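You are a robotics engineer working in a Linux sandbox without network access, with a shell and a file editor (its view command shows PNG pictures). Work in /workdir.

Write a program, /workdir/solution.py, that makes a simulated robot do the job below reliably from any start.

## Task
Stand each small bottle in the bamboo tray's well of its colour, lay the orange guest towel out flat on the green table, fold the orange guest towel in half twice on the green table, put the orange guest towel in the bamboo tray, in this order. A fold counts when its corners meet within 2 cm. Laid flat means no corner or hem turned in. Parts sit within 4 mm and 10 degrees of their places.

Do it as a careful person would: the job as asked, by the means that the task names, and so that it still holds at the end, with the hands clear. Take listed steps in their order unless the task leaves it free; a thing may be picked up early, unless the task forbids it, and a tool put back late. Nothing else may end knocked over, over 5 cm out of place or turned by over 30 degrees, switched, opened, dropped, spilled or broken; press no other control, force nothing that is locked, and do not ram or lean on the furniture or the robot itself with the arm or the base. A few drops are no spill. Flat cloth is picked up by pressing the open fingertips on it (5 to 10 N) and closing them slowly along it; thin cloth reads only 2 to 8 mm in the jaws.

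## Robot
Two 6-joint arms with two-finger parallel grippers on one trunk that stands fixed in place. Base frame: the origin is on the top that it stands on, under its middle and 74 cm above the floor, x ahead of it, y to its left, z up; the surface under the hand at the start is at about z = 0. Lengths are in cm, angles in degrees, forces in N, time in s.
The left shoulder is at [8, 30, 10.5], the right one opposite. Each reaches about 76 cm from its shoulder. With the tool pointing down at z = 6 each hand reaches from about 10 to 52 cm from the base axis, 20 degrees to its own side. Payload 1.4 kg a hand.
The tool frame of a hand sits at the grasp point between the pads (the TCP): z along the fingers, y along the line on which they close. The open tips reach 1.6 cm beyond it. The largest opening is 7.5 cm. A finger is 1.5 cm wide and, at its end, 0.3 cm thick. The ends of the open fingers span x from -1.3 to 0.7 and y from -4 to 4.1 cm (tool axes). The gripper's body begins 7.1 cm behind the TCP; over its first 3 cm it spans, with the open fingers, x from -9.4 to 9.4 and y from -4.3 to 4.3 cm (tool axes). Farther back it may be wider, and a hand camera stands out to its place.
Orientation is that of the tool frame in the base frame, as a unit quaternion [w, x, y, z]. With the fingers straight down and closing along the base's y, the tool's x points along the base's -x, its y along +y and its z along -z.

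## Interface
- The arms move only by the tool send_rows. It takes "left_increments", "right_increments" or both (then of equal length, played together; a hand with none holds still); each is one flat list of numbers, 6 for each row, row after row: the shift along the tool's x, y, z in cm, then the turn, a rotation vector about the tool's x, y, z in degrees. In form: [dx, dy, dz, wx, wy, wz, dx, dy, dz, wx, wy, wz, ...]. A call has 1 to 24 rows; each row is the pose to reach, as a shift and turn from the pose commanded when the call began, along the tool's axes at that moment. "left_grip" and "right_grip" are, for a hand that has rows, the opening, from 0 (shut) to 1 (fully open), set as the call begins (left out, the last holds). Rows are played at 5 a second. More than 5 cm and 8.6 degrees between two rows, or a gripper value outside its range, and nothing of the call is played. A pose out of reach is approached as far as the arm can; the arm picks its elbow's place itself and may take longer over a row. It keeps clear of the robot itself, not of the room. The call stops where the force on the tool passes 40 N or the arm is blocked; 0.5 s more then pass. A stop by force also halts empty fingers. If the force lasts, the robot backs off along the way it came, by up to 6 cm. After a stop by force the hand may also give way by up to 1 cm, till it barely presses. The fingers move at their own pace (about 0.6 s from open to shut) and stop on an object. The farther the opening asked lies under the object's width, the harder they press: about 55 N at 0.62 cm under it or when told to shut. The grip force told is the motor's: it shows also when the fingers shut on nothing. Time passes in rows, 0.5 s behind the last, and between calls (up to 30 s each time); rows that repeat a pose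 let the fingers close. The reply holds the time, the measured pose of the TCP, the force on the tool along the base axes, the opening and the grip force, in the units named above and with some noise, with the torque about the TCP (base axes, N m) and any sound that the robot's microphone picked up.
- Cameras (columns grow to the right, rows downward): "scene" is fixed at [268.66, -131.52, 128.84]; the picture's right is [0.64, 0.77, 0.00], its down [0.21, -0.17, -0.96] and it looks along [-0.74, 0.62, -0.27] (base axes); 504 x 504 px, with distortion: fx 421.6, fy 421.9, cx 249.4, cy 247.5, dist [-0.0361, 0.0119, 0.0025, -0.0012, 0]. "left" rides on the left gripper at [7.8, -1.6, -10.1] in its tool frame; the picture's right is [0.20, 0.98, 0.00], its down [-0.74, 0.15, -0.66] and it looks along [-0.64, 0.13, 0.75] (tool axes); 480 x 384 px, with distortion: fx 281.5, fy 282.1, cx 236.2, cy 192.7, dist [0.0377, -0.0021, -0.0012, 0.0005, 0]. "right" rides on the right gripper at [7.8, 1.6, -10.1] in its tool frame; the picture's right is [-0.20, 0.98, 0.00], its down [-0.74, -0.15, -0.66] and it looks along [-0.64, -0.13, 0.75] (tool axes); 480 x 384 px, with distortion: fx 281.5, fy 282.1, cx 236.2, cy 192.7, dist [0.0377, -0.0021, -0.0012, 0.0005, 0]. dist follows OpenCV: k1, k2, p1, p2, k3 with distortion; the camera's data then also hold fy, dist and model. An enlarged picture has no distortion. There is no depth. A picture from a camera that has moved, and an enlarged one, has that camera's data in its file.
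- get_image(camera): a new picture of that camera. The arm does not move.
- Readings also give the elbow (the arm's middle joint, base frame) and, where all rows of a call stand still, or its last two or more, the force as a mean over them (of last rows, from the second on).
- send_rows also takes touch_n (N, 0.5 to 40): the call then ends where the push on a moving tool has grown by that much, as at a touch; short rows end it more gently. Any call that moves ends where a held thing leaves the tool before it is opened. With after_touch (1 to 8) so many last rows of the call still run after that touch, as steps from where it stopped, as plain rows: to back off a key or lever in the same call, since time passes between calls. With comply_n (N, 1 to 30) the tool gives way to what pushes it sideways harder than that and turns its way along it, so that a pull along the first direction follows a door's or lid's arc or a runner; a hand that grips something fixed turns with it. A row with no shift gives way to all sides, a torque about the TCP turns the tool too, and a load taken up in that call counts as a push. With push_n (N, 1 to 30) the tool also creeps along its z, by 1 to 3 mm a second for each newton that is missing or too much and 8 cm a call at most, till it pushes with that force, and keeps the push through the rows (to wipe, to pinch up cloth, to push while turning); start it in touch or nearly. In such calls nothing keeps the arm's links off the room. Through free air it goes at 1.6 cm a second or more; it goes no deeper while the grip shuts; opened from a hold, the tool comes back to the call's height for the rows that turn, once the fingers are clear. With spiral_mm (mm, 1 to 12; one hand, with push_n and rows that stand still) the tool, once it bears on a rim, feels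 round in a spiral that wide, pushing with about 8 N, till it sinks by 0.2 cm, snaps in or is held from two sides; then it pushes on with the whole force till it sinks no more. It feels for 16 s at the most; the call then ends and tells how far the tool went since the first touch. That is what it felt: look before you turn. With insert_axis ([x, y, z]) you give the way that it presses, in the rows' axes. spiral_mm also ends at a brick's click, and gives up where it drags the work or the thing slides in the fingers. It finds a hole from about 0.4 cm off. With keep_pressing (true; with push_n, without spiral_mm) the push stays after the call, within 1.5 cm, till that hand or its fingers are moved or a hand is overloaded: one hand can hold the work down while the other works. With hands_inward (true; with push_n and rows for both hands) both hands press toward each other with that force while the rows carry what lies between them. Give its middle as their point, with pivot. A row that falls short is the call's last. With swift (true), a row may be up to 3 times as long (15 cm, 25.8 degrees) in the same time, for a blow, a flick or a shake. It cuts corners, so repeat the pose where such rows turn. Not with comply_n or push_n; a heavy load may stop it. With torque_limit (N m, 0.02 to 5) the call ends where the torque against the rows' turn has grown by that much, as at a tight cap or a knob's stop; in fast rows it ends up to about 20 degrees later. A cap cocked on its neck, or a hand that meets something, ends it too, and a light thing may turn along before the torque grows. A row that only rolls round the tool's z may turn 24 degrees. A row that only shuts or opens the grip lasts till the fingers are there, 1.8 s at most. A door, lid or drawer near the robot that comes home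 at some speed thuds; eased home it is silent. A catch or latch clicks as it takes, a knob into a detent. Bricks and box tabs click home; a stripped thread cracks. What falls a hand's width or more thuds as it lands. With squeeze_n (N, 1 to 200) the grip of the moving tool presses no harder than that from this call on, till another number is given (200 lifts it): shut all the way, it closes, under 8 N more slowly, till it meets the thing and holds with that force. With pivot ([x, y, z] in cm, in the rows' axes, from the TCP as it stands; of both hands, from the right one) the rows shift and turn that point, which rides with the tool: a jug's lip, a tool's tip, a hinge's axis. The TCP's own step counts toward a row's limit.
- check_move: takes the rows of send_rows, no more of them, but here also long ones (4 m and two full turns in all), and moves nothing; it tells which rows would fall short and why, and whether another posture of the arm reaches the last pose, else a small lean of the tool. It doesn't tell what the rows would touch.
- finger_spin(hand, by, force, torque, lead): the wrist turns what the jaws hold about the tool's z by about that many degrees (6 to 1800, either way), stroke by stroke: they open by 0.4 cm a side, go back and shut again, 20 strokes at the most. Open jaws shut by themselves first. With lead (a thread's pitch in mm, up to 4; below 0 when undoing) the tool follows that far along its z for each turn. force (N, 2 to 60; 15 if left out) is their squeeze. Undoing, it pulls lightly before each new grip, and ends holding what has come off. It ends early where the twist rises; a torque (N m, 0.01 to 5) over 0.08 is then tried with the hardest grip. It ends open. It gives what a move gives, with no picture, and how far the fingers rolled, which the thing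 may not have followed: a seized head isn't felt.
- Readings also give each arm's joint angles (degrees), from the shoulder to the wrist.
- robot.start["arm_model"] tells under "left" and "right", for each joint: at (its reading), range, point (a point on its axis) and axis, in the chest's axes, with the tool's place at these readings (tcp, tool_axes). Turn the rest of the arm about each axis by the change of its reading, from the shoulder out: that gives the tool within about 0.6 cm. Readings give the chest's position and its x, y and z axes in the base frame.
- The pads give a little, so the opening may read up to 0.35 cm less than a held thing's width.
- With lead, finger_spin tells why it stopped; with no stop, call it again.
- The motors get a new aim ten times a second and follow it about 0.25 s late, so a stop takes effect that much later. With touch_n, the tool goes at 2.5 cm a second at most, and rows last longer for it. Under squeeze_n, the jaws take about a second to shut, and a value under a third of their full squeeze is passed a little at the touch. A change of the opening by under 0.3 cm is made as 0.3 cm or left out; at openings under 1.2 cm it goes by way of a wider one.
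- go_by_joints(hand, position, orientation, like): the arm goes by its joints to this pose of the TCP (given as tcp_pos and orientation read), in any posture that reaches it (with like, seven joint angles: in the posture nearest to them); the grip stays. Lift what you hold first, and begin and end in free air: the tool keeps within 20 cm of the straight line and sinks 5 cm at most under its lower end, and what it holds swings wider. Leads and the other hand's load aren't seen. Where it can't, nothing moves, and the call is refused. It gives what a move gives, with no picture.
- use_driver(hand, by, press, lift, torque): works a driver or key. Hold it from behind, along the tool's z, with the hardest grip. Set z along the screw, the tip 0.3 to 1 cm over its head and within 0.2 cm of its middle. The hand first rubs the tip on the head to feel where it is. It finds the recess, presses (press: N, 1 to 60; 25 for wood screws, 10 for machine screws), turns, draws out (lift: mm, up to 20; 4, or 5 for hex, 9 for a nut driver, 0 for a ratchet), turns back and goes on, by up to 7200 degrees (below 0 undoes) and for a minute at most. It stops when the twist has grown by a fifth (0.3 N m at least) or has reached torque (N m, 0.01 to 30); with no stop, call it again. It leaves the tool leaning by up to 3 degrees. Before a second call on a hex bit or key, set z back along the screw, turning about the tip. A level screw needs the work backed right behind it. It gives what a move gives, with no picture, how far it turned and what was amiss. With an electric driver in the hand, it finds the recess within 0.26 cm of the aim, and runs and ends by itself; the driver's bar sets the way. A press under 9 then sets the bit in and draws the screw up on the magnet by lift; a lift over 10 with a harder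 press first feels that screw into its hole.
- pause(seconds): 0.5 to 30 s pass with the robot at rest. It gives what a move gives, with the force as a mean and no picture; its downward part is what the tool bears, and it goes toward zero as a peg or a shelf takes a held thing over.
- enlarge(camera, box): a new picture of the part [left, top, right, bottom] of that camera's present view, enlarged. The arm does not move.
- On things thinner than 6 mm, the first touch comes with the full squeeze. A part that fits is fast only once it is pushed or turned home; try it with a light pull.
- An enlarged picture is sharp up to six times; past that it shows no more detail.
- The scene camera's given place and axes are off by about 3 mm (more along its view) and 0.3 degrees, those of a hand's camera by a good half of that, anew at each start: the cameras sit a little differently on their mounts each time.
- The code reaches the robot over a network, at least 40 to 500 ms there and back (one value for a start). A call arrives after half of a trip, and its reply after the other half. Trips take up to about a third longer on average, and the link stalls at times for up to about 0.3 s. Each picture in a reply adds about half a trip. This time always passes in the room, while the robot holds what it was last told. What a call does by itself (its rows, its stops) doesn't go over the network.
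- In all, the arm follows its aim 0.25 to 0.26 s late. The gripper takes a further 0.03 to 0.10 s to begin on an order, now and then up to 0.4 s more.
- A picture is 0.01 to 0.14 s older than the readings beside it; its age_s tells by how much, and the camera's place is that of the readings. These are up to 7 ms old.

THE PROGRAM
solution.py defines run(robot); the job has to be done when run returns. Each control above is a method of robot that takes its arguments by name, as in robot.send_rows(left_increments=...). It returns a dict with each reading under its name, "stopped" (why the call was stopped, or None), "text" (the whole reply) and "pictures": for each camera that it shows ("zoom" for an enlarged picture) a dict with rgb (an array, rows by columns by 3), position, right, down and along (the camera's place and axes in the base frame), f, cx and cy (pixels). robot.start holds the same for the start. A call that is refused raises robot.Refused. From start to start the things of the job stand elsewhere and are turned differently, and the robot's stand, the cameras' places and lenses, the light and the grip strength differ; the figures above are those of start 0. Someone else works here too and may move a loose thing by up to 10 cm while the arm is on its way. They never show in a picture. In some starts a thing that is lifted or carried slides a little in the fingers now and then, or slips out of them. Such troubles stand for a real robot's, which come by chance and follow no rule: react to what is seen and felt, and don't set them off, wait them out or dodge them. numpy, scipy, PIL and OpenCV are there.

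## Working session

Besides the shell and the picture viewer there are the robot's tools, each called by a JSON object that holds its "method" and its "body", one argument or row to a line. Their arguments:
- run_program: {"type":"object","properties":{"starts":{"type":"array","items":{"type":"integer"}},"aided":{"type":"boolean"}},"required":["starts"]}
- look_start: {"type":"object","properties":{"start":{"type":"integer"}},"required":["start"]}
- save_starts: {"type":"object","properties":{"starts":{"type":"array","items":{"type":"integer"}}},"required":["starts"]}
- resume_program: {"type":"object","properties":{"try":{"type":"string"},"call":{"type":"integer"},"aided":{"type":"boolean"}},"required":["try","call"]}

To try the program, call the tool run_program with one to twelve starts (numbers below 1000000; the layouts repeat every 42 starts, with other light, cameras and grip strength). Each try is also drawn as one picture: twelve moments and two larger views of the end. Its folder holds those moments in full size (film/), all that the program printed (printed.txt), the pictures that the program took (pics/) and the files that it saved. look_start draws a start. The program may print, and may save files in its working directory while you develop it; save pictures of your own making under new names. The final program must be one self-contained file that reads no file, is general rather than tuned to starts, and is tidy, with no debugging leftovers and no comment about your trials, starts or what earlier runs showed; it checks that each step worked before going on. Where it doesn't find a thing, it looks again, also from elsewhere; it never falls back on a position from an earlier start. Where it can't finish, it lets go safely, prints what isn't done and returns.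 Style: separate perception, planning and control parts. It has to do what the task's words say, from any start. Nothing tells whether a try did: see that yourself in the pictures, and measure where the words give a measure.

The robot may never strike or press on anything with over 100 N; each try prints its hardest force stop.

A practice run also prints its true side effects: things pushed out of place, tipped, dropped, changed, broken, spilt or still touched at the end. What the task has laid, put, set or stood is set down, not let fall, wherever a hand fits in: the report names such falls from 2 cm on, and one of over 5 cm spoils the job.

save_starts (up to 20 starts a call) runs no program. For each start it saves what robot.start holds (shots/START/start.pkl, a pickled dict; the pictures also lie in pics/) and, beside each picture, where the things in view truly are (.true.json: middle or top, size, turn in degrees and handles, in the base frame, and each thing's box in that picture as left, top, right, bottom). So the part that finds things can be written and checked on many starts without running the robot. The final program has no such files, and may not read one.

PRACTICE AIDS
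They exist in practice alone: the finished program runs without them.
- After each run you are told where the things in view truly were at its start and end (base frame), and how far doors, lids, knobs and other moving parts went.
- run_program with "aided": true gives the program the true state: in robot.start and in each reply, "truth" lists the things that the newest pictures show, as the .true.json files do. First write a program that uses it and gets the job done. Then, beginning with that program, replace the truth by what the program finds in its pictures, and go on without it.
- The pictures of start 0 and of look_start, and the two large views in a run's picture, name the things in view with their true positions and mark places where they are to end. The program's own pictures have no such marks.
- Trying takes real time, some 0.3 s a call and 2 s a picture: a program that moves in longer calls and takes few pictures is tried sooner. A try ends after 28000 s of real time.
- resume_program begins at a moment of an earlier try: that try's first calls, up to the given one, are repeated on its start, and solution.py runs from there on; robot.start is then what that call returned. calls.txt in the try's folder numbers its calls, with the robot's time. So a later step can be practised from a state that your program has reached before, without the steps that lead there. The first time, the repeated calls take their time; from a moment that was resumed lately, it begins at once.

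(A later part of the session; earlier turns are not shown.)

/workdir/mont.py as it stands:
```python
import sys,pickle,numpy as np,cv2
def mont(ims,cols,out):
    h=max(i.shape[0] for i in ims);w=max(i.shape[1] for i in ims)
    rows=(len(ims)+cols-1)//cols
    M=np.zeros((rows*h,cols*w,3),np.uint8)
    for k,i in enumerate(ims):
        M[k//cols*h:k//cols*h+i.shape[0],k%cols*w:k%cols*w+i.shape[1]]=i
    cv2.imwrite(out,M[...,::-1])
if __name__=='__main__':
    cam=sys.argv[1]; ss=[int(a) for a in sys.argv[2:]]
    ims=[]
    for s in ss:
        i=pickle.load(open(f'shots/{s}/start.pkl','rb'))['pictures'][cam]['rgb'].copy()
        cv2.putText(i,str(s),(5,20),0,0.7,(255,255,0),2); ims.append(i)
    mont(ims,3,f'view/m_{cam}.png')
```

```bash
cd /workdir; cat src/22_map.py src/30_planning.py src/32_plan_bottles.py src/40_control.py
```

```text
MAP_STEP, MAP_ORIGIN = 0.5, np.array([-6.0, -84.0])
MAP_CELLS = at_height(MAP_ORIGIN + np.moveaxis(np.indices((150, 345)), 0, -1) * MAP_STEP, 0)


def round_kernel(radius):
    return cv2.getStructuringElement(cv2.MORPH_ELLIPSE, (2 * radius + 1, 2 * radius + 1))


def closed(mask, radius):
    return cv2.morphologyEx(mask.astype(np.uint8), cv2.MORPH_CLOSE, round_kernel(radius)) > 0


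def opened(mask, radius):
    return cv2.morphologyEx(mask.astype(np.uint8), cv2.MORPH_OPEN, round_kernel(radius)) > 0


def largest_part(mask):
    labels, count = ndimage.label(mask)
    return labels == 1 + np.bincount(labels.ravel())[1:].argmax() if count else mask


def distance_from(mask):
    """A function that gives the level distance of points from the marked cells; negative inside."""
    field = np.full(mask.shape, 99.0)
    if mask.any():
        field = (ndimage.distance_transform_edt(~mask) - ndimage.distance_transform_edt(mask) + mask - 0.5) * MAP_STEP

    def lookup(points):
        cells = (np.asarray(points)[..., :2] - MAP_ORIGIN) / MAP_STEP
        return ndimage.map_coordinates(field, cells.reshape(-1, 2).T, order=1, mode="nearest").reshape(cells.shape[:-1])

    return lookup


class TableMap:
    """The table from above: what is bare, what the towel covers and where other things stand."""

    def __init__(self, views):
        bare = np.zeros(MAP_CELLS.shape[:2], bool)
        towel, bamboo = np.zeros((2,) + bare.shape)
        for view in views:
            rays = view.pose[0] - MAP_CELLS
            steep = rays[..., 2] / norm(rays) > 0.45
            bare |= steep & (view.sample(view.mask("table"), MAP_CELLS) > 0.9)
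            towel += steep * view.sample(view.mask("towel"), MAP_CELLS)
            bamboo += steep * view.sample(view.mask("bamboo"), MAP_CELLS)
        self.towel = largest_part(opened((towel > 0.5 + bamboo) & ~bare, 2))
        free = closed(opened(closed(bare | self.towel, 2), 4), 2)
        top = np.zeros(free.shape, np.uint8)
        cv2.fillConvexPoly(top, cv2.convexHull(cv2.findNonZero(free.astype(np.uint8))), 1)
        self.room = distance_from(~free)
        self.inside = distance_from(top == 0)
        self.clutter = Block(TRAY_TOP, distance_from(opened((top > 0) & ~free, 2)))
        self.heap = Block(7.0, distance_from(self.towel))


class Tray:
    """The bamboo tray, placed by its row of wells; `along` points from the wells to the bed."""

    def __init__(self, wells, views):
        self.wells = dict(wells)
        places = np.array(list(wells.values()))[:, :2]
        middle = places.mean(axis=0)
        sides = np.outer([1, -1], across(np.linalg.svd(places - middle)[2][0]))
        probes = at_height(middle + sides[:, None] * np.arange(5, 25)[:, None], TRAY_FLOOR)
        self.along = sides[sum(view.sample(view.mask("bamboo"), probes).sum(axis=1) for view in views).argmax()]
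        self.centre = middle + WELL_ROW_OFFSET * self.along
        self.bed = self.centre + BED_OFFSET * self.along
        self.block = Block(TRAY_TOP, self.side_distance)

    def local(self, points):
        return (points[..., :2] - self.centre) @ np.column_stack([self.along, across(self.along)])

    def side_distance(self, points):
        beyond = np.abs(self.local(points)) - [TRAY_LENGTH / 2, TRAY_WIDTH / 2]
        return norm(np.maximum(beyond, 0)) + np.minimum(beyond.max(axis=-1), 0)

# ======================================================================================
# Planning: where to look from and how to get there
# ======================================================================================

TRAVEL_FLOOR, TRAVEL_GAP, HOVER = 9.0, 2.0, 13.0
PARKED = np.array([0.0, -5.0, 95.0, 80.0, 0.0, 0.0])
LOADED_SHOULDER = -25.0
JOINT_COST = np.array([1.5, 1.5, 1.2, 1.0, 1.0, 0.7])


def nearest_hand(place):
    return "left" if place[1] > 0 else "right"


def joint_distance(first, second):
    return norm((first - second) * JOINT_COST)


def plan_travel(start, goal, clearance, random):
    """A joint path that keeps clear; near its ends the gap may be as small as it is there."""
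    ends = np.array([start, goal])
    end_gaps = clearance(ends)

    def is_clear(joints):
        needed = np.minimum((end_gaps - 0.3 + 0.03 * joint_distance(joints[:, None], ends)).min(axis=1), TRAVEL_GAP)
        return clearance(joints) >= needed

    share = random.uniform(size=(400, 2, 1))
    nodes = start + share[:, 0] * (goal - start)
    nodes[:, 1:4] += share[:, 1] * (PARKED - nodes)[:, 1:4]
    nodes = np.clip(nodes + random.normal(size=(400, 6)) * np.linspace(2, 40, 400)[:, None], JOINT_LOW + 3, JOINT_HIGH - 3)
    nodes = np.vstack([ends, nodes[is_clear(nodes)][::2]])
    costs = joint_distance(nodes[:, None], nodes) + 5
    for _ in range(1500):
        previous = dijkstra(costs, indices=1, return_predecessors=True)[1]
        if previous[0] < 0:
            break
        route = [0]
        while route[-1] != 1:
            route.append(previous[route[-1]])
        legs = [np.linspace(nodes[a], nodes[b], 3 + int(costs[a, b] / 4)) for a, b in zip(route, route[1:])]
        blocked = [(a, b) for a, b, leg in zip(route, route[1:], legs) if not is_clear(leg).all()]
        if not blocked:
            return np.vstack(legs)
        for a, b in blocked:
            costs[a, b] = costs[b, a] = np.inf
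    raise Setback("no clear way for the arm")


def view_candidates(arm, targets, distances, steepness, clearance, random, count=30000):
    """Postures that aim the camera at the targets from above, at least `steepness` degrees steep."""
    targets = np.atleast_2d(targets)
    low, high = random.uniform(size=(2, count, 1)) ** 2 * 0.5
    aims = targets.mean(axis=0) + (low + high) * (targets[random.integers(len(targets), size=count)] - targets.mean(axis=0))
    slants = np.degrees(np.arccos(random.uniform(np.sin(np.radians(steepness)), 1, count)))
    sight = turn(2, random.uniform(0, 360, count)) @ turn(1, 180 - slants) @ turn(2, random.uniform(0, 360, count))
    places = aims - sight[..., 2] * random.uniform(*distances, (count, 1))
    cameras = sight @ turn(1, random.uniform(-25, 25, count)) @ turn(0, random.uniform(-26, 12, count))
    axes = cameras @ arm.camera_axes.T
    joints = arm.solve(places - axes @ arm.camera_place, axes)
    joints = joints[(arm.joint_margin(joints) > 5) & (joints[:, 1] > LOADED_SHOULDER)][:2500]
    return joints[clearance(joints) > TRAVEL_GAP][:900]


def visibility(camera, joints, targets, opening=FULL_OPENING, hiding=None):
    """For each posture and target: is it inside the picture, with no finger or sphere before it?"""
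    arm = camera.arm
    places, axes = arm.camera(joints)
    pixels = camera.project((places[:, None], axes), targets)
    shown = ((pixels > 14) & (pixels < [PICTURE_SIZE[0] - 14, 285])).all(axis=-1)
    spheres = arm.spheres(joints, opening)[2][:, :10]
    if hiding is not None:
        spheres = np.concatenate([spheres, np.broadcast_to(hiding, (len(joints),) + hiding.shape)], axis=1)
    rays, centres = targets - places[:, None], spheres[..., :3] - places[:, None]
    along = unit(rays) @ np.swapaxes(centres, 1, 2)
    hidden = (norm(centres)[:, None] ** 2 - along ** 2 < (spheres[:, None, :, 3] + 0.25) ** 2) & (along > 0)
    return shown & ~(hidden & (along < norm(rays)[..., None])).any(axis=-1)


def sharpness(arm, joints, targets):
    """For each posture and target, how finely the table shows there; 1 is straight down from 30 cm."""
    rays = arm.camera(joints)[0][:, None] - targets
    return 30 * rays[..., 2] / norm(rays) ** 2


def diverse(joints, count, start):
    """Postures that differ from each other as much as possible, in a short order."""
    chosen = [int(joint_distance(joints, start).argmin())]
    while len(chosen) < min(count, len(joints)):
        chosen.append(int(norm((joints[:, None] - joints[chosen]) / joints.std(axis=0)).min(axis=1).argmax()))
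    tour = [chosen.pop(0)]
    while chosen:
        tour.append(chosen.pop(int(joint_distance(joints[chosen], joints[tour[-1]]).argmin())))
    return joints[tour]


BOTTLE_OPENING = 4.6


@dataclass
class Hold:
    """How a bottle sits in the jaws: the middle of its foot and its axis, in the tool frame."""
    foot: np.ndarray
    axis: np.ndarray

    def spheres(self):
        return [[*(self.foot + self.axis * height), BOTTLE_RADIUS] for height in (1.4, 3.4, 5.4)]

    def upright(self, foot, yaws):
        """The tool poses, one for each yaw, in which the bottle stands on this point."""
        twist = np.cross(FINGERS_DOWN @ self.axis, UP)
        righting = from_rotvec(unit(twist) * np.degrees(np.arctan2(norm(twist), -self.axis[2])))
        axes = turn(2, yaws) @ righting @ FINGERS_DOWN
        return foot - axes @ self.foot, axes


def best_posture(arm, places, axes, clearance, costs, wanted_gap=1.5):
    """Of several tool poses, the joints of the one that is cheapest, in reach and clear of things."""
    joints = arm.solve(places, axes)
    hover = arm.reach(at_height(places, HOVER), axes)
    margins = np.minimum(arm.joint_margin(joints), arm.joint_margin(arm.solve(places + UP, axes)))
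    gaps = np.minimum(clearance(joints), clearance(hover))
    costs = costs + np.abs(joints[:, 5]) / 20 + 30 * np.maximum(wanted_gap - gaps, 0) + np.maximum(10 - margins, 0) / 2
    costs[(margins < 2) | (gaps < 0.1) | (arm.joint_margin(hover) < 1.5)] = np.inf
    if costs.min() == np.inf:
        raise Setback(f"the {arm.hand} hand can't get there")
    return joints[costs.argmin()]


def plan_cap_grip(arm, cap, clearance):
    yaws, leans = np.mgrid[-180:180:10, 0:45:5].reshape(2, -1)
    return best_posture(arm, np.tile(cap, (len(yaws), 1)), tool_axes(yaws, leans), clearance, leans / 2)


def plan_standing(arm, hold, foot, clearance):
    yaws = np.arange(-180, 180, 5)
    return best_posture(arm, *hold.upright(foot, yaws), clearance, np.zeros(len(yaws)))


def plan_handover_spot(arms, table, blocks, well):
    """A bare place that both hands reach with upright fingers."""
    spots = MAP_CELLS[::2, ::2].reshape(-1, 3)
    room = np.min([table.room(spots)] + [block.side_distance(spots) for block in blocks], axis=0)
    reaches = np.array([norm((spots - arm.base)[:, :2]) for arm in arms])
    costs = (4 * np.maximum(7 - room, 0) + np.maximum(reaches - 36, 0).sum(axis=0) + 3 * np.maximum(17 - reaches, 0).sum(axis=0)
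             + 3 * np.maximum(19 - norm(spots), 0) + norm(spots - well) / 20)
    return spots[costs.argmin()]


def plan_carry(arm, start, goal, hold, blocks, clearance):
    """A joint path that swings a bottle round the arm's base, as low as things on the way allow."""
    ends = [arm.pose(joints) for joints in (start, goal)]
    feet = np.array([place + axes @ hold.foot for place, axes in ends])
    bearings, reaches = heading(feet - arm.base), norm((feet - arm.base)[:, :2])
    share = np.linspace(0, 1, 81)
    bearing = np.interp(share, [0, 1], bearings)
    first, last = (turn(2, -angle) @ axes for angle, (_, axes) in zip(bearings, ends))
    rolls = turn(2, (goal[5] - start[5]) * share)
    axes = turn(2, bearing) @ rolls @ first @ from_rotvec(share[:, None] * to_rotvec((rolls[-1] @ first).T @ last))
    options = []
    for bulge, skew in itertools.product(np.arange(-16, 17, 2), (0.5, 1, 2)):
        reach = np.interp(share, [0, 1], reaches) + bulge * np.sin(np.pi * share ** skew)
        way = arm.base[:2] + reach[:, None] * direction(bearing)
        needed = np.max([np.where(block.side_distance(way) < BOTTLE_RADIUS + 1.0, block.height, 0) for block in blocks], axis=0)
        steps = np.concatenate([[0], np.cumsum(norm(np.diff(way, axis=0)))])
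        heights = (needed + 1.6 - 1.5 * np.maximum(np.abs(steps[:, None] - steps) - 1, 0)).max(axis=1)
        options.append((heights.mean() + heights.max() / 2 + steps[-1] / 20, at_height(way, heights)))
    for _, way in sorted(options, key=lambda option: option[0]):
        way = np.vstack([np.linspace(feet[0], way[0], 8), way])
        frames = np.concatenate([np.repeat(axes[:1], 8, axis=0), axes])
        path = arm.reach(way - frames @ hold.foot, frames)
        if arm.joint_margin(path).min() > 1 and clearance(path).min() > min(1.0, clearance(path[[0, -1]]).min() - 0.3):
            return path
    raise Setback("no clear way for the bottle")

# ======================================================================================
# Control: paths played as rows, touching, gripping
# ======================================================================================

ROW_TURN, ROWS_PER_CALL = 7.2, 24
FAST, SLOW = 4.0, 1.5


class Motion:
    """Drives the arms in true poses, through their calibrated models."""

    def __init__(self, robot):
        self.robot = robot
        self.readings = robot.start
        self.arms = {hand: Arm(hand, robot.start) for hand in HANDS}

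    def joints(self, hand):
        return self.arms[hand].read_joints(*tool_reading(self.readings, hand))

    def pose(self, hand):
        return self.arms[hand].pose(self.joints(hand))

    def width(self, hand):
        return self.readings[hand + "_width"]

    def force(self, hand):
        return np.array(self.readings.get(hand + "_mean force") or self.readings[hand + "_wrist_force"])

    def play(self, rows, grips=None, **options):
        """Plays up to 24 rows of joints a hand, from where the hands are; False if it was stopped."""
        for hand, joints in rows.items():
            origin, frame = tool_reading(self.readings, hand)
            places, axes = self.arms[hand].read_pose(joints)
            steps = np.hstack([(places - origin) @ frame, to_rotvec(frame.T @ axes)])
            options[hand + "_increments"] = steps.ravel().tolist()
        for hand, opening in (grips or {}).items():
            options[hand + "_grip"] = float(np.clip(opening / FULL_OPENING, 0, 1))
        try:
            self.readings = self.robot.send_rows(**options)
        except self.robot.Refused as refusal:
            raise Setback(f"a move was refused: {refusal}") from None
        return not self.readings["stopped"]

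    def follow(self, paths, pace=FAST, grips=None, **options):
        """Follows finely sampled joint paths together, at `pace` cm a row at most."""
        efforts = []
        for hand, path in paths.items():
            places, axes = self.arms[hand].read_pose(path)
            turns = norm(to_rotvec(np.swapaxes(axes[:-1], -1, -2) @ axes[1:]))
            efforts.append(np.maximum(norm(np.diff(places, axis=0)) / pace, turns / ROW_TURN))
        progress = np.concatenate([[0], np.cumsum(np.max(efforts, axis=0) + 1e-9)])
        calls = int(np.ceil(progress[-1] / (ROWS_PER_CALL - 2)))
        count = int(np.ceil(progress[-1] / calls)) + 2
        speeds = np.minimum(np.minimum(np.arange(1, count + 1), np.arange(count, 0, -1)), 3)
        for call in range(calls):
            marks = (call + np.cumsum(speeds) / speeds.sum()) * progress[-1] / calls
            rows = {}
            for hand, path in paths.items():
                rows[hand] = np.column_stack([np.interp(marks, progress, joint) for joint in path.T])
                rows[hand] += np.linspace(1, 0, count + 1)[1:, None] ** 2 * (self.joints(hand) - [
                    np.interp(call * progress[-1] / calls, progress, joint) for joint in path.T])
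            if not self.play(rows, grips, **options):
                return False
        return True

    def line(self, hand, waypoints):
        """The joint path straight through (place, axes) waypoints; axes of None are kept."""
        place, axes = self.pose(hand)
        share = np.linspace(0, 1, 25)[1:, None]
        places, frames = [place[None]], [axes[None]]
        for goal, goal_axes in waypoints:
            goal_axes = axes if goal_axes is None else goal_axes
            places.append(place + share * (goal - place))
            frames.append(axes @ from_rotvec(share * to_rotvec(axes.T @ goal_axes)))
            place, axes = goal, goal_axes
        return self.arms[hand].reach(np.concatenate(places), np.concatenate(frames))

    def glide(self, waypoints, pace=FAST, grips=None, **options):
        return self.follow({hand: self.line(hand, way) for hand, way in waypoints.items()}, pace, grips, **options)

    def shift(self, shifts, pace=SLOW, grips=None, **options):
        return self.glide({hand: [(self.pose(hand)[0] + by, None)] for hand, by in shifts.items()},
                          pace, grips, **options)

    def hold_still(self, hands, rows=3, grips=None, **options):
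        return self.play({hand: np.tile(self.joints(hand), (rows, 1)) for hand in hands}, grips, **options)

    def set_jaws(self, grips, rows=3, **options):
        return self.hold_still(grips, rows, grips, **options)

    def settle(self, hand, place, axes, within=0.07):
        """Creeps up on a pose until the readings agree with it."""
        for _ in range(4):
            if norm(self.pose(hand)[0] - place) < within:
                break
            self.glide({hand: [(place, axes)]}, SLOW)
```

```bash
cd /workdir; cat src/45_skills.py src/50_survey.py src/55_bottles.py exp/common.py exp/e5.py exp/e3.py exp/e4.py build.sh mrun.py lay.py
```

```text
class Skills(Motion):
    """Moves that need a plan: travelling, looking, reaching down."""

    def __init__(self, robot):
        super().__init__(robot)
        self.cameras = {hand: Camera(self.arms[hand], robot.start["pictures"][hand]) for hand in HANDS}
        self.random = np.random.default_rng(0)

    def body(self, hand):
        return self.arms[hand].all_spheres(self.joints(hand), self.width(hand))

    def clearance(self, hand, floor=TRAVEL_FLOOR, **more):
        neighbour = self.body(OTHER[hand])
        return lambda joints: self.arms[hand].clearance(joints, neighbour=neighbour, floor=floor, **more)

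    def rise(self, hand, height=HOVER):
        place = self.pose(hand)[0]
        if place[2] < height - 1:
            self.glide({hand: [(at_height(place, height), None)]})

    def travel(self, hand, goal, opening=None):
        """Takes an empty hand over everything on the table to a posture."""
        self.rise(hand)
        path = plan_travel(self.joints(hand), goal, self.clearance(hand), self.random)
        if not self.follow({hand: path}, grips=None if opening is None else {hand: opening}):
            raise Setback(f"the {hand} arm was stopped on its way")

    def park(self, hand):
        """Draws an arm back to its own side."""
        self.travel(hand, PARKED + [25 * SIDE[hand], 0, 0, 0, 0, 0], FULL_OPENING)

    def snap(self, hand):
        return View(self.cameras[hand], self.robot.get_image(camera=hand)["pictures"][hand])

    def view_from(self, hand, joints):
        self.travel(hand, joints, FULL_OPENING)
        self.hold_still([hand], 1)
        return self.snap(hand)

    def viewpoints(self, hand, targets, distances, steepness):
        """Postures to look from, with what each shows of the targets and how finely."""
        arm = self.arms[hand]
        joints = view_candidates(arm, targets, distances, steepness, self.clearance(hand), self.random)
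        shown = visibility(self.cameras[hand], joints, targets, hiding=self.body(OTHER[hand]))
        return joints, shown, sharpness(arm, joints, targets)

# ======================================================================================
# The job
# ======================================================================================


class Scene:
    """What the robot knows of the table, and the looking that keeps it up to date."""

    def __init__(self, skills):
        self.skills = skills
        self.table = self.tray = None
        self.caps = {}

    def blocks(self, without=None):
        bottles = [bottle_block(cap) for colour, cap in self.caps.items() if colour != without]
        return [self.table.clutter, self.tray.block] + bottles

    def cover(self, hand, cells, most, distances=(35, 60)):
        """Views by one hand that together show as many of these points as they can."""
        joints, shown, fineness = self.skills.viewpoints(hand, cells, distances, 45)
        shown &= fineness > 0.3
        views = []
        while len(views) < most and shown.sum(axis=1).max(initial=0) > len(cells) / 80:
            best = (shown.sum(axis=1) / len(cells) - joint_distance(joints, self.skills.joints(hand)) / 6000).argmax()
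            views.append(self.skills.view_from(hand, joints[best]))
            shown = shown & ~shown[best]
        return views

    def scan(self):
        """Views of the whole workspace, each arm covering its own side."""
        views = []
        for hand in HANDS:
            cells = at_height(np.mgrid[6:66:4, -8:72:4].reshape(2, -1).T * [1, SIDE[hand]], 0)
            views += self.cover(hand, cells[norm(cells - self.skills.arms[hand].base) > 14], 5)
            self.skills.park(hand)
        return views

    def study(self, hand, places, count, distances, steepness):
        """Views of some points from very different postures."""
        joints, shown, _ = self.skills.viewpoints(hand, places, distances, steepness)
        if not shown.any():
            return []
        share = shown.mean(axis=1)
        postures = diverse(joints[share >= 0.8 * share.max()], count, self.skills.joints(hand))
        return [self.skills.view_from(hand, posture) for posture in postures]

    def survey(self):
        """Finds the wells and the bottles, calibrates both arms on them and maps the table."""
        arms = list(self.skills.arms.values())
        scan = self.scan()
        sightings = [sighting for view in scan for sighting in sight_landmarks(view)]
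        places = agreed_places(sightings)
        groups = [np.array([place for name, place in places.items() if name[0] == kind]) for kind in ("well", "cap")]
        if not all(len(group) for group in groups):
            raise Setback("the wells or the bottles are not to be seen")
        for hand in HANDS:
            near, far = sorted(groups, key=lambda group: -SIDE[hand] * group[:, 1].mean())
            views = self.study(hand, near, 9, (18, 40), 45) + self.study(hand, far, 2, (28, 50), 35)
            sightings += [sighting for view in views for sighting in sight_landmarks(view)]
            self.skills.park(hand)
        places, misses = calibrate(arms, sightings)
        if np.mean(misses < 3) < 0.7 or len(places) < 2 * len(COLOURS):
            raise Setback("the views of the wells and the bottles do not agree")
        self.caps = {colour: places["cap", colour] for colour in COLOURS}
        self.tray = Tray({colour: places["well", colour] for colour in COLOURS}, scan)
        self.table = TableMap(scan)


class BottleWork:
    """Brings the bottles into their wells, handing them over on the table where need be."""

    def __init__(self, skills, scene):
        self.skills, self.scene = skills, scene

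    def clearance(self, hand, colour, opening=BOTTLE_OPENING):
        return self.skills.clearance(hand, 0.0, blocks=self.scene.blocks(colour), opening=opening)

    def pick(self, hand, colour):
        """Takes a standing bottle by its cap, after a last look from just above it."""
        skills, arm = self.skills, self.skills.arms[hand]
        for _ in range(4):
            expected = self.scene.caps[colour]
            axes = arm.pose(plan_cap_grip(arm, expected, self.clearance(hand, colour)))[1]
            skills.travel(hand, arm.reach(at_height(expected, HOVER), axes), BOTTLE_OPENING)
            cap = find_cap(skills.snap(hand), colour, expected[2], expected)
            if cap is None:
                raise Setback(f"the {colour} bottle is not where it was")
            self.scene.caps[colour] = cap
            if norm(cap - expected) < 1.5:
                break
        skills.glide({hand: [(cap + 2 * UP, axes), (cap, axes)]}, SLOW)
        skills.settle(hand, cap, axes, 0.15)
        skills.set_jaws({hand: 0}, 4)
        if not 1.6 < skills.width(hand) < 3.0:
            raise Setback(f"the jaws missed the {colour} bottle")
        place, axes = skills.pose(hand)
        return Hold(((cap - place) @ axes) * [1, 0, 1] - BOTTLE_HEIGHT * unit(axes[2] * [1, 0, 1]), unit(axes[2] * [1, 0, 1]))

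    def carry(self, hand, colour, hold, foot):
        """Carries the bottle to just above a point; gives the tool's axes for standing it there."""
        skills, arm = self.skills, self.skills.arms[hand]
        clearance = self.clearance(hand, colour, 3.4)
        goal = plan_standing(arm, hold, foot, clearance)
        blocks = self.scene.blocks(colour) + [self.scene.table.heap]
        path = plan_carry(arm, skills.joints(hand), goal, hold, blocks, clearance)
        if not skills.follow({hand: path}, 3.0) or skills.width(hand) < 1.6:
            raise Setback(f"the {colour} bottle did not stay in the jaws")
        return arm.pose(goal)[1]

    def let_go(self, hand, opening):
        self.skills.set_jaws({hand: opening})
        self.skills.rise(hand)

    def set_down(self, hand, colour, hold, foot):
        skills = self.skills
        axes = self.carry(hand, colour, hold, foot)
        skills.glide({hand: [(foot + 0.6 * UP - axes @ hold.foot, axes)]}, SLOW)
        skills.hold_still([hand], 5, push_n=2)
        place, axes = skills.pose(hand)
        self.scene.caps[colour] = at_height(place + axes @ hold.foot, foot[2] + BOTTLE_HEIGHT)
        self.let_go(hand, BOTTLE_OPENING)

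    def insert(self, hand, colour, hold):
        skills = self.skills
        well = self.scene.tray.wells[colour]
        axes = self.carry(hand, colour, hold, well)
        skills.glide({hand: [(well + 3 * UP - axes @ hold.foot, axes)]}, SLOW)
        view = skills.snap(hand)
        seen = find_well(view, colour, well, 2.0, 0.35)
        print("well", colour, well, seen)
        well = well if seen is None else seen
        skills.settle(hand, well + 0.5 * UP - axes @ hold.foot, axes)
        skills.snap(hand)
        print("settled", skills.pose(hand)[0] + skills.pose(hand)[1] @ hold.foot - well, skills.joints(hand))
        skills.hold_still([hand], 12, push_n=3)
        depth = (skills.pose(hand)[0] + skills.pose(hand)[1] @ hold.foot - well)
        print("pushed", depth, skills.force(hand))
        if depth[2] > -1.2:
            skills.hold_still([hand], 12, push_n=6, spiral_mm=4)
            depth = (skills.pose(hand)[0] + skills.pose(hand)[1] @ hold.foot - well)
            print("spiral", depth, skills.force(hand), skills.readings["stopped"])
        self.scene.caps[colour] = at_height(well, TRAY_FLOOR + BOTTLE_HEIGHT)
        self.let_go(hand, 3.4)

    def run(self):
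        scene, skills = self.scene, self.skills
        placer = nearest_hand(scene.tray.centre)
        giver = OTHER[placer]
        for colour in sorted(COLOURS, key=lambda colour: -SIDE[placer] * scene.tray.wells[colour][1]):
            spot = plan_handover_spot(skills.arms.values(), scene.table, scene.blocks(colour) + [scene.table.heap],
                                      scene.tray.wells[colour])
            self.set_down(giver, colour, self.pick(giver, colour), spot)
            skills.park(giver)
            self.insert(placer, colour, self.pick(placer, colour))
            skills.park(placer)

# ---------------- dev helpers
import time,pickle,os,sys
np.set_printoptions(precision=2,suppress=True,linewidth=170)
class Dev:
    def __init__(s,robot,m=None):
        s.r=robot;s.t0=time.time();s.truth=robot.start.get('truth')
        if 'left' not in robot.start.get('pictures',{}) or 'right' not in robot.start.get('pictures',{}):
            P={}
            for h in HANDS: r=robot.get_image(camera=h);P[h]=r['pictures'][h]
            robot.start=dict(robot.pause(seconds=0.5));robot.start['pictures']=P
        s.m=m or Motion(robot)
    def say(s,tag,*hands):
        l=s.m.readings
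        for h in hands or HANDS:
            p,R=s.m.pose(h);print(f"{tag} {h[0]} t={l['clock']:.0f} p={p} z={R[:,2]} F={s.m.force(h)} w={l[h+'_width']} g={l[h+'_grip_force']} {l['stopped'] or ''}",flush=True)
    def zoom(s,c=(33,0,8),half=36):
        k=s.sc=getattr(s,'sc',None) or s.r.start['pictures'].get('scene') or s.r.get_image(camera='scene')['pictures']['scene']
        X=np.array([k['right'],k['down'],k['along']])@(np.array(c)-k['position']);u=X[:2]/X[2]*k['f']+[k['cx'],k['cy']];r=half/X[2]*k['f']
        r=s.r.enlarge(camera='scene',box=[int(v) for v in np.clip([u[0]-r,u[1]-r,u[0]+r,u[1]+r],0,503)])
        if r.get('truth'): s.truth=r['truth']
    def pic(s,h):
        r=s.r.get_image(camera=h)
        if r.get('truth'): s.truth=r['truth']
        return r['pictures'][h]
    def towel(s,tag='',**kw):
        s.zoom(**kw)
        for o in s.truth or []:
            if 'towel' in o['name']:
                C=np.array(o['own_corners']);print(tag,'TOWEL',o['own_corners'],'top',o['top_z'],'open',o['lies_open'],'edges',norm(C-np.roll(C,-1,0)),flush=True);return C
    def goq(s,goals):
        s.m.follow({h:np.linspace(s.m.joints(h),q,40) for h,q in goals.items()})
    def pinch(s,T,opening=3.5,push=7,look=False,above=4):
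        """T: hand -> (xy, axes)"""
        m=s.m
        m.glide({h:[(at_height(p,2+above),R)] for h,(p,R) in T.items()},grips={h:opening for h in T})
        m.shift({h:-UP*(above-1.5) for h in T});s.say('near',*T)
        m.hold_still(T,10,push_n=push);s.say('push',*T)
        if look:[s.pic(h) for h in T]
        m.set_jaws({h:0 for h in T},6,push_n=push);s.say('shut',*T)
REST=np.array([0,-5,95,85,0,0.])
class Tap:
    def __init__(s,r): s.r=r;s.log=[];s.start=r.start;s.Refused=r.Refused;s.n=0;s.truth=None
    def __getattr__(s,n):
        f=getattr(s.r,n)
        def g(**k):
            r=f(**k);s.n+=1
            if r.get('truth'): s.truth=r['truth']
            if n=='get_image' and k['camera']!='scene': s.log.append((k['camera'],{'pictures':r['pictures'],'truth':r.get('truth'),'n':s.n}))
            if r.get('stopped'): print('STOPPED',s.n,r['stopped'][:150])
            return r
        return g
    def save(s): pickle.dump((dict(s.start),s.log),open('log.pkl','wb'))
def run(robot):
    robot=Tap(robot);k=Skills(robot);sc=Scene(k)
    try:
        sc.survey();print('surveyed',robot.n,k.readings['clock'],[a.offsets for a in k.arms.values()])
        BottleWork(k,sc).run()
    finally: robot.save()
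def run(robot):
    d=Dev(robot);m=d.m
    A=np.array
    d.goq({'right':A([40,-5,95,85,0,0.])})
    p=A([24.6,13.8])+direction(-45)*2.9;R=tool_axes(-40)
    q=m.arms['right'].reach(at_height(p,8),R);print(q,m.arms['right'].clearance(q,neighbour=m.arms['left'].all_spheres(m.joints('left'),0),opening=3.5))
    d.goq({'right':q})
    d.pinch({'right':(p,R)},look=True)
    m.glide({'right':[(at_height(p,14),None),(A([30,-5,30.]),tool_axes(0)),(A([42,-17,45.]),tool_axes(45))],'left':[(A([44,14.7,14.]),None),(A([44,12,30.]),tool_axes(0)),(A([42,6,45.]),tool_axes(35))]},pace=3)
    d.say('up');d.towel('up',c=(33,0,22))
    for i in range(3):
        m.shift({'left':A([0,.5,0]),'right':A([0,-.5,0])});m.hold_still(HANDS);d.say('wide')
    d.towel('up',c=(33,0,22))
class Tap:
    def __init__(s,r): s.r=r;s.log=[];s.start=r.start;s.Refused=r.Refused
    def __getattr__(s,n): return getattr(s.r,n)
    def get_image(s,camera):
        r=s.r.get_image(camera=camera);s.log.append((camera,dict(r)));return r
def run(robot):
    robot=Tap(robot);k=Skills(robot);d=Dev(robot,k)
    views=scan_table(k);print('scan',len(views),k.readings['clock'])
    S=[s for v in views for s in sight_landmarks(v)];P=agreed_places(S);print({n:p[:2].round(1).tolist() for n,p in P.items()})
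    G={kind:np.array([p for n,p in P.items() if n[0]==kind]) for kind in('well','cap')}
    for h,own,far in(('left','well','cap'),('right','cap','well')):
        views+=study_landmarks(k,h,G[own],10,(18,40),45)
        views+=study_landmarks(k,h,G[far],3,(30,55),35)
        k.park(h);print(h,len(views),k.readings['clock'])
    pickle.dump((dict(robot.start),robot.log),open('log.pkl','wb'))
    # touch the table at a few places
    for h in HANDS:
        for p in ((20,8*SIDE[h]),):
            k.travel(h,k.arms[h].reach(at_height(p,13),tool_axes(-50*SIDE[h])),3.5);k.shift({h:-10*UP},pace=3);k.hold_still([h],10,push_n=6);print('TOUCH',h,k.joints(h).tolist(),k.pose(h)[0]);k.park(h)
#!/bin/bash
# build.sh [dev files...] : concatenates the sources (and dev files) into solution.py
cd /workdir; cat src/[0-9]*.py "$@" > solution.py; python3 -c "import ast;ast.parse(open('solution.py').read())"
import sys,glob,cv2,numpy as np,os
from mont import mont
run=glob.glob(f'runs/{int(sys.argv[1]):03d}_*')[0] if sys.argv[1].isdigit() else sys.argv[1]
pat=sys.argv[2] if len(sys.argv)>2 else 'pics/*.png'
fs=sorted(glob.glob(run+'/'+pat))
if len(sys.argv)>3: fs=eval('fs['+sys.argv[3]+']')
cols=int(sys.argv[4]) if len(sys.argv)>4 else 3
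sc=float(sys.argv[5]) if len(sys.argv)>5 else 1
ims=[]
for f in fs:
    i=cv2.imread(f)[...,::-1].copy();i=cv2.resize(i,None,fx=sc,fy=sc,interpolation=cv2.INTER_AREA);cv2.putText(i,os.path.basename(f)[:-4],(4,14),0,0.5,(255,255,0),1);ims.append(i)
mont(ims,cols,'view/m.png');print(len(fs))
import json,glob,numpy as np,cv2
def layout(s):
    T=[]
    for c in ('scene','left','right'): T+=json.load(open(f'/workdir/shots/{s}/pics/000_{c}.true.json'))['things']
    g=lambda n,k='centre':next((o for o in T if o['name']==n and k in o),None)
    tw=g('orange guest towel');
    return dict(table=np.array(tw['centre'][:2])-[12.5,-2.4],bam=g('bamboo tray'),grey=g('small grey tray'),towel=tw,bottles={o['name']:o for o in T if 'bottle' in o['name']})
def rect(c,w,l,yaw):
    a=np.radians(yaw);u=np.array([np.cos(a),np.sin(a)]);v=np.array([-u[1],u[0]]);c=np.array(c[:2])
    return np.array([c+u*w/2*i+v*l/2*j for i,j in((-1,-1),(1,-1),(1,1),(-1,1))])
if __name__=='__main__':
    from scipy import ndimage
    ims=[]
    for s in range(42):
        L=layout(s);k=2.5
        px=lambda P:np.round(np.c_[(85-np.array(P)[:,1])*k,(66-np.array(P)[:,0])*k]).astype(np.int32)
        im=np.full((int(82*k),int(165*k),3),40,np.uint8)
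        cv2.fillPoly(im,[px(rect(L['table'],69,119,0))],(139,174,150))
        for o,col in((L['bam'],(60,140,200)),(L['grey'],(90,90,90))):
            if o: cv2.fillPoly(im,[px(rect(o['centre'],*o['size'][:2],o['yaw']))],col)
        for y in(30,-30): cv2.fillPoly(im,[px(rect((6,y),7,20,0))],(0,0,0))
        cv2.circle(im,tuple(px([[0,0]])[0]),int(4.5*k),(0,0,0),-1)
        free=(im==(139,174,150)).all(2);D=ndimage.distance_transform_edt(free)/k
        best={}
        for yaw in range(-90,90,5):
            K=np.zeros((141,141),np.uint8);P=rect((0,0),44.4,30,yaw);cv2.fillPoly(K,[np.round(np.c_[70-P[:,1]*k,70-P[:,0]*k]).astype(np.int32)],1)
            E=cv2.erode(D.astype(np.float32),K,borderValue=0);
            yy=85-np.arange(E.shape[1])/k;E[:,np.abs(yy)>28]=0
            i=np.unravel_index(E.argmax(),E.shape);best[yaw]=(E[i],66-i[0]/k,85-i[1]/k)
        y=max(best,key=lambda y:best[y][0]);
        cv2.polylines(im,[px(rect(best[y][1:],44.4,30,y))],True,(0,60,255),1);cv2.putText(im,f'{s} c{best[y][0]:.1f} y{y} c0 {best[0][0]:.1f} c90 {best[-90][0]:.1f}',(2,12),0,.45,(255,255,255),1);ims.append(im[...,::-1])
    from mont import mont
    mont([cv2.resize(i,None,fx=.8,fy=.8,interpolation=cv2.INTER_AREA) for i in ims],5,'view/m.png')
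```

View /workdir/start0/pics/000_scene.png

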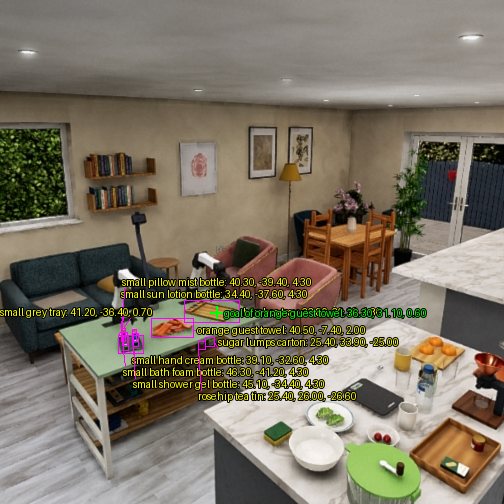

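```bash
cd /workdir; ls runs; ls runs/016_start1/pics | head -40; ls runs/017*/pics; cat runs/017*/printed.txt | head -30; cat exp/e2.py; python3 mrun.py 16 'pics/*.png' ':' 4 0.8
```

```text
002_start1
005_start0
006_start0
007_start1
008_start1
009_start1
010_start1
011_start1
012_start1
013_start14
013_start2
013_start31
013_start7
014_start1
015_start1
016_start1
017_start1
018_start1
018_start14
018_start20
018_start28
018_start32
018_start39
019_start1
019_start32
019_start39
016_right.json
016_right.png
017_left.json
017_left.png
018_right.json
018_right.png
023_scene.json
023_scene.png
024_zoom.json
024_zoom.png
026_right.json
026_right.png
031_right.json
031_right.png
035_zoom.json
035_zoom.png
038_zoom.json
038_zoom.png
044_right.json
044_right.png
045_zoom.json
045_zoom.png
048_zoom.json
048_zoom.png
049_left.json
049_left.png
050_right.json
050_right.png
059_right.json
059_right.png
063_scene.json
063_scene.png
064_zoom.json
064_zoom.png
072_zoom.json
072_zoom.png
[ 58.32  45.02  52.22  82.75  -0.   -98.32] 2.483965989371014
near r t=72 p=[26.81 11.83  3.45] z=[ 0.    0.01 -1.  ] F=[-0.9  0.  -1. ] w=3.45 g=0.0 
push r t=74 p=[26.64 11.87  1.6 ] z=[-0.01  0.01 -1.  ] F=[0.71 0.53 4.39] w=3.45 g=0.1 
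shut r t=77 p=[26.58 11.98  1.5 ] z=[-0.01  0.02 -1.  ] F=[ 1.29 -0.2   7.64] w=0.0 g=40.1 
up l t=78 p=[43.78 15.4   9.52] z=[ 0.01  0.03 -1.  ] F=[-0.3  0.5 -0.6] w=0.37 g=51.5 stopped in row 4 (right hand): the held thing left the tool; the commanded pose is now the measured one
up r t=78 p=[26.54 11.79  6.74] z=[-0.01  0.01 -1.  ] F=[ 0.   0.3 -0.5] w=0.0 g=39.5 stopped in row 4 (right hand): the held thing left the tool; the commanded pose is now the measured one
up TOWEL [[31.8, -27.4, 0.3], [23.9, 14.5, 0.5], [46.1, 14.2, 7.5], [41.6, -18.4, 0.3]] top 8.9 open 0.75 edges [42.64 23.28 33.69 13.31]
wide l t=81 p=[43.73 15.88  9.4 ] z=[ 0.    0.03 -1.  ] F=[ 2.23 -1.39  0.37] w=0.37 g=52.0 
wide r t=81 p=[26.45 11.35  6.72] z=[-0.01  0.01 -1.  ] F=[1.18 2.21 0.59] w=0.0 g=40.0 
wide l t=84 p=[43.69 16.38  9.31] z=[ 0.    0.03 -1.  ] F=[ 2.26 -1.39  0.14] w=0.37 g=51.8 
wide r t=84 p=[26.49 10.89  6.67] z=[-0.01  0.01 -1.  ] F=[1.04 2.14 0.67] w=0.0 g=39.8 
wide l t=86 p=[43.76 16.85  9.39] z=[ 0.    0.03 -1.  ] F=[ 1.04 -0.91 -0.26] w=0.37 g=51.8 
wide r t=86 p=[26.5  10.29  6.62] z=[-0.01  0.   -1.  ] F=[0.85 2.16 0.14] w=0.0 g=40.1 
up TOWEL [[32.3, -26.6, 0.3], [23.9, 14.5, 0.5], [46.0, 15.5, 7.3], [41.8, -17.4, 0.3]] top 8.8 open 0.73 edges [41.95 23.14 33.9  13.22]
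def run(robot):
    d=Dev(robot);m=d.m
    A=np.array
    m.glide({'left':[(A([38,-12,54.]),tool_axes(-35)),(A([37,-6,46.]),None),(A([35,12,27.]),None)]},pace=2)
    C=d.towel('laid')
    u=unit(C[2,:2]-C[0,:2]);p=C[0,:2]+u*2.8
    R=tool_axes(20)
    m.glide({'right':[(at_height(p,12),R)]});d.pic('right')
    d.pinch({'right':(p,R)},look=True)
    m.glide({'right':[(at_height(p,12),None),(A([30,-23,32.]),tool_axes(20))],'left':[(A([33,14,30.]),tool_axes(-35)),(A([30,17,32.]),None)]},pace=3)
    d.say('diag');d.towel('diag',c=(33,0,15))
    m.glide({'right':[(A([24,-23,24.]),tool_axes(20)),(A([32,-23,14.]),None),(A([44,-23,6.]),None)],'left':[(A([24,14,24.]),tool_axes(-35)),(A([32,14,14.]),None),(A([44,14,6.]),None)]},pace=2)
    d.say('laid');d.towel('laid')
    m.set_jaws({'right':7.5});m.shift({'right':UP*8},pace=3);d.goq({'right':A([80,-22,85,85,-42,113.])});d.pic('right');d.towel('free')
11
```

View /workdir/view/m.png

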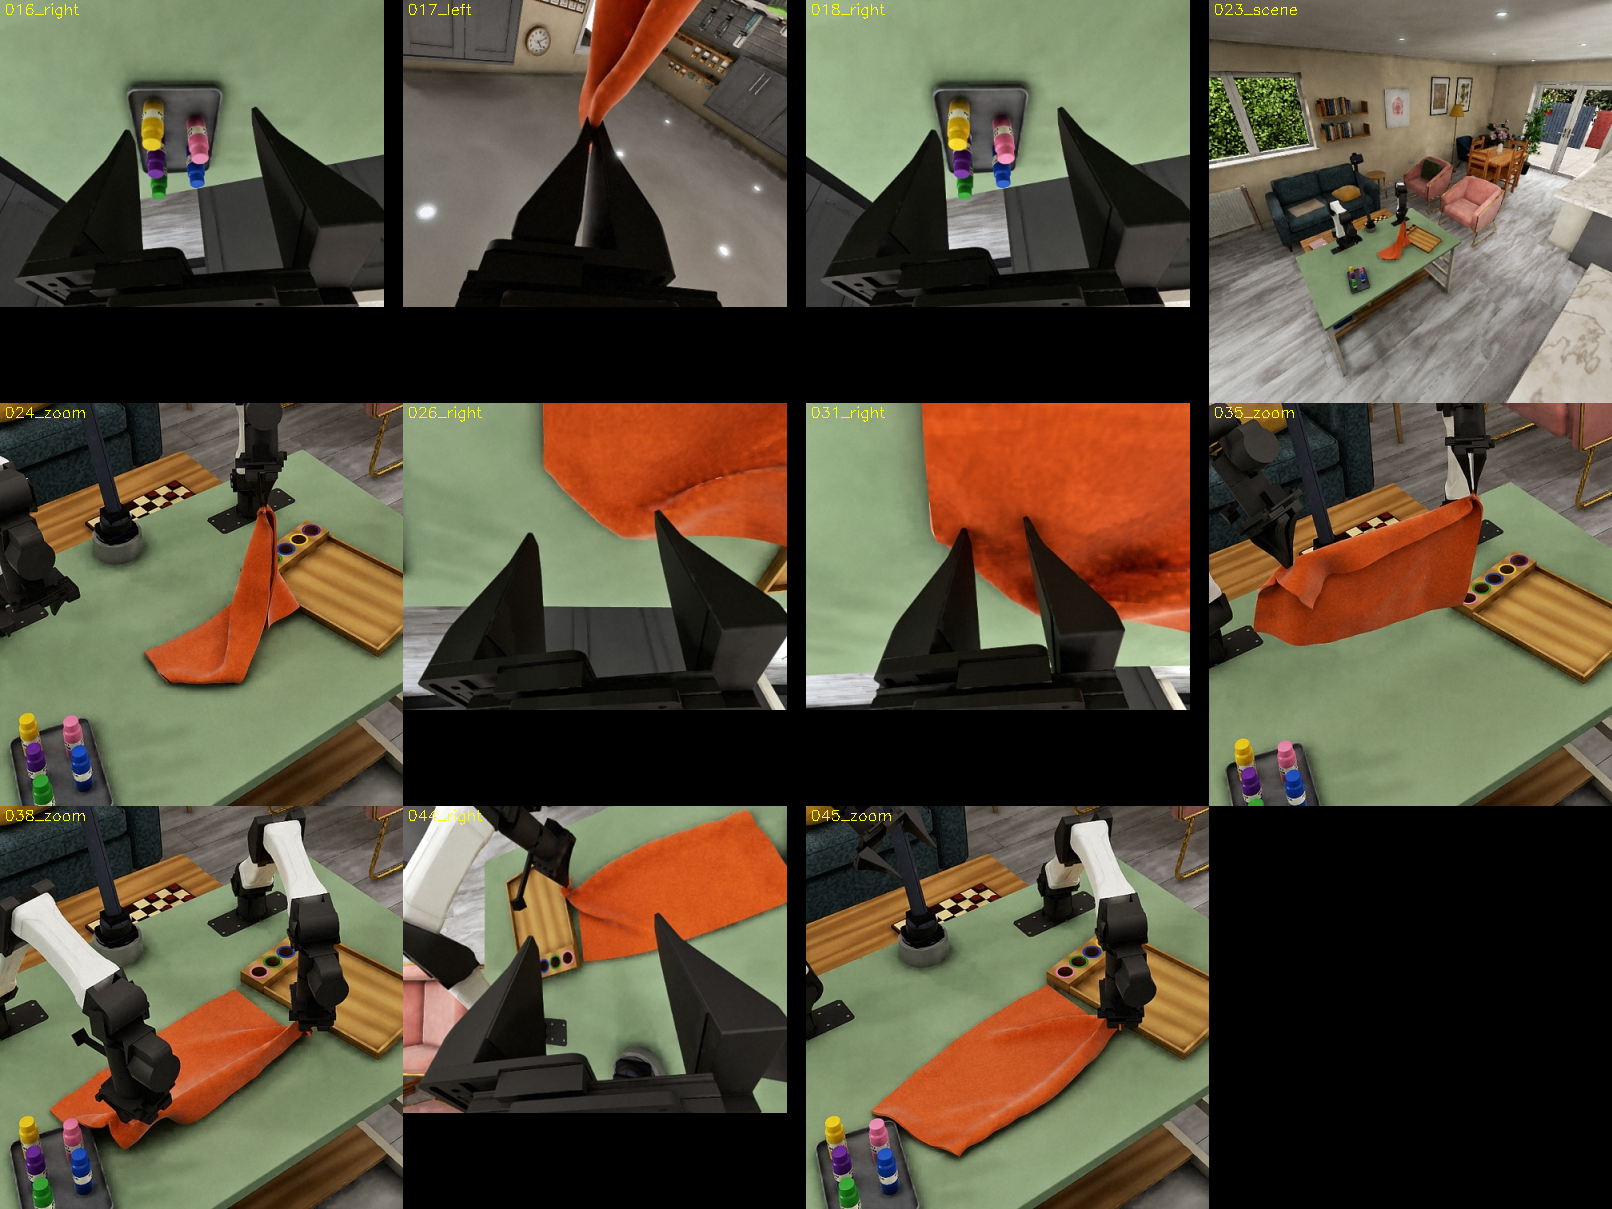

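```bash
cd /workdir; ls runs/019_start1 runs/019_start39; tail -12 runs/019_start39/calls.txt | cut -c1-400; cat runs/019_start39/printed.txt | tail -22 | cut -c1-200; tail -8 runs/019_start1/calls.txt | cut -c1-300; cat runs/019_start32/printed.txt; cat tcal2.py
```

```text
runs/019_start1:
calls.txt
film
film.png
log.pkl
pics
printed.txt
solution.py

runs/019_start39:
calls.txt
film
film.png
log.pkl
pics
printed.txt
solution.py
143 268.5 s send_rows
144 269.7 s send_rows
145 271.3 s send_rows
146 272.7 s send_rows
147 274.2 s send_rows
148 278.0 s send_rows
149 281.8 s send_rows
150 281.9 s get_image
151 283.8 s send_rows
152 285.4 s send_rows
153 289.3 s send_rows
154 291.2 s send_rows
well purple [11.98 69.48  2.6 ] [12.04 69.17  2.6 ]
settled [ 0.08 -0.02  0.52] [83.22 40.43 51.62 83.24 -1.45 -0.46]
pushed [0.05 0.01 0.26] [-0.15  1.79  3.71]
STOPPED 135 stopped in row 12 (left hand): it sank and bears again, or is held from two sides; the commanded pose is now the measured one
spiral [-0.32 -0.26 -1.62] [0.04 0.22 6.02] stopped in row 12 (left hand): it sank and bears again, or is held from two sides; the commanded pose is now the measured one
STOPPED 154 stopped in row 7 (left hand): the held thing left the tool; the commanded pose is now the measured one
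Traceback (most recent call last):
  File "solution.py", line 1132, in run
    BottleWork(k,sc).run()
    ~~~~~~~~~~~~~~~~~~~~^^
  File "solution.py", line 1073, in run
    self.insert(placer, colour, self.pick(placer, colour))
    ~~~~~~~~~~~^^^^^^^^^^^^^^^^^^^^^^^^^^^^^^^^^^^^^^^^^^^
  File "solution.py", line 1045, in insert
    axes = self.carry(hand, colour, hold, well)
  File "solution.py", line 1026, in carry
    raise Setback(f"the {colour} bottle did not stay in the jaws")
<run_path>.Setback: the yellow bottle did not stay in the jaws
197 392.5 s send_rows
198 392.6 s get_image
199 394.4 s send_rows
200 395.6 s send_rows
201 396.8 s send_rows
202 398.0 s send_rows
203 399.6 s send_rows
204 401.8 s send_rows
surveyed 111 203.5 [array([ 0.05, -0.33, -0.37, -2.5 , -0.13, -2.35]), array([-1.03, -0.81,  0.22,  3.54,  2.51,  5.36])]
well purple [16.12 21.04  2.6 ] [16.17 21.06  2.6 ]
settled [ 0.03 -0.09  0.52] [-38.77 -18.06 123.89  77.65   0.2    0.96]
pushed [-0.03 -0.   -0.25] [ 0.21 -0.51  0.3 ]
spiral [-0.14  0.1  -2.  ] [ 0.27 -0.64  6.12] None
well yellow [15.61 16.94  2.6 ] None
settled [-0.03  0.02  0.47] [-51.23 -12.47 120.05  76.11   0.06  -1.49]
pushed [-0.08  0.08 -0.53] [ 0.06 -0.25  0.53]
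spiral [-0.13  0.08 -2.  ] [ 0.38 -0.8   6.18] None
well blue [15.08 12.85  2.6 ] [15.14 12.92  2.6 ]
settled [-0.04  0.05  0.54] [-58.94  -5.57 113.99  75.08   0.08   1.66]
pushed [-0.1   0.08 -0.37] [ 0.37 -0.59  0.42]
spiral [-0.15  0.07 -2.03] [ 0.2  -0.86  6.07] None
well green [14.55  8.76  2.6 ] [14.62  8.84  2.6 ]
settled [-0.04 -0.01  0.5 ] [-65.6    1.17 107.65  74.25  -0.28  -1.88]
pushed [-0.03  0.08 -0.53] [-0.15 -0.9   0.38]
spiral [-0.12  0.07 -2.02] [-0.02 -0.8   6.16] None
well pink [14.03  4.7   2.6 ] [13.97  4.76  2.6 ]
settled [-0.04  0.02  0.53] [-70.81   8.76  99.3   75.31   0.06  -2.26]
pushed [-0.02  0.07 -0.67] [ 0.29 -0.67  0.77]
spiral [-0.03  0.05 -2.  ] [ 0.42 -0.82  6.26] None
import sys,pickle,time,glob,re
exec(''.join(open(f).read() for f in ('src/10_geometry.py','src/20_perception.py')))
np.set_printoptions(precision=2,suppress=True,linewidth=170)
from lay import layout
from collections import Counter
N={'yellow':'sun lotion','pink':'hand cream','blue':'shower gel','purple':'pillow mist','green':'bath foam'}
out={}
for f in sorted(glob.glob('runs/018_*/log.pkl')):
    st=int(re.search(r'start(\d+)',f)[1]);start,log=pickle.load(open(f,'rb'));arms={h:Arm(h,start) for h in HANDS};cams={h:Camera(arms[h],start['pictures'][h]) for h in HANDS}
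    V=[View(cams[h],r['pictures'][h]) for h,r in log];S=[s for v in V for s in sight_landmarks(v)]
    L,e=calibrate(list(arms.values()),S)
    print(st,len(S),'median',np.median(e).round(2),'>2px',[(V.index(s.view),s.name[0][0]+s.name[1][:2],round(float(x),1)) for s,x in zip(S,e) if x>2.5])
    for a in arms.values():print('  ',a.hand,a.errors*ERROR_SPREAD)
    0 and print('  ',sorted(Counter((s.view.camera.arm.hand[0],s.name[0]) for s in S).items()))
    lay=layout(st);T={('cap',c):at_height(lay['bottles'][f'small {n} bottle']['centre'],8.2) for c,n in N.items()}
    for i,c in enumerate(('pink','green','blue','yellow','purple')):T['well',c]=at_height(lay['bam']['centre']+turn(2,lay['bam']['yaw'])@[(i-2)*4.1,14,0],2.6)
    for k in('cap','well'):print('   err',k,np.array([L[n]-T[n] for n in T if n[0]==k and n in L]).mean(0))
    touch={m[0]:np.array(eval(m[1])) for m in re.findall(r'TOUCH (\w+) (\[.*?\])',open(f.replace('log.pkl','printed.txt')).read())}
    print('   touch',[arms[h].pose(q)[0] for h,q in touch.items()])
    out[st]=(start,[(s.view.camera.arm.hand,V.index(s.view),s.view.joints,s.name,s.pixel) for s,x in zip(S,e) if x<5],T,touch)
pickle.dump(out,open('cal2.pkl','wb'))
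```

```bash
cd /workdir; ls runs/019_start32/pics | wc -l; python3 mrun.py runs/019_start32 'pics/*.png' '20:44:2' 4 0.9
```

```text
110
12
```

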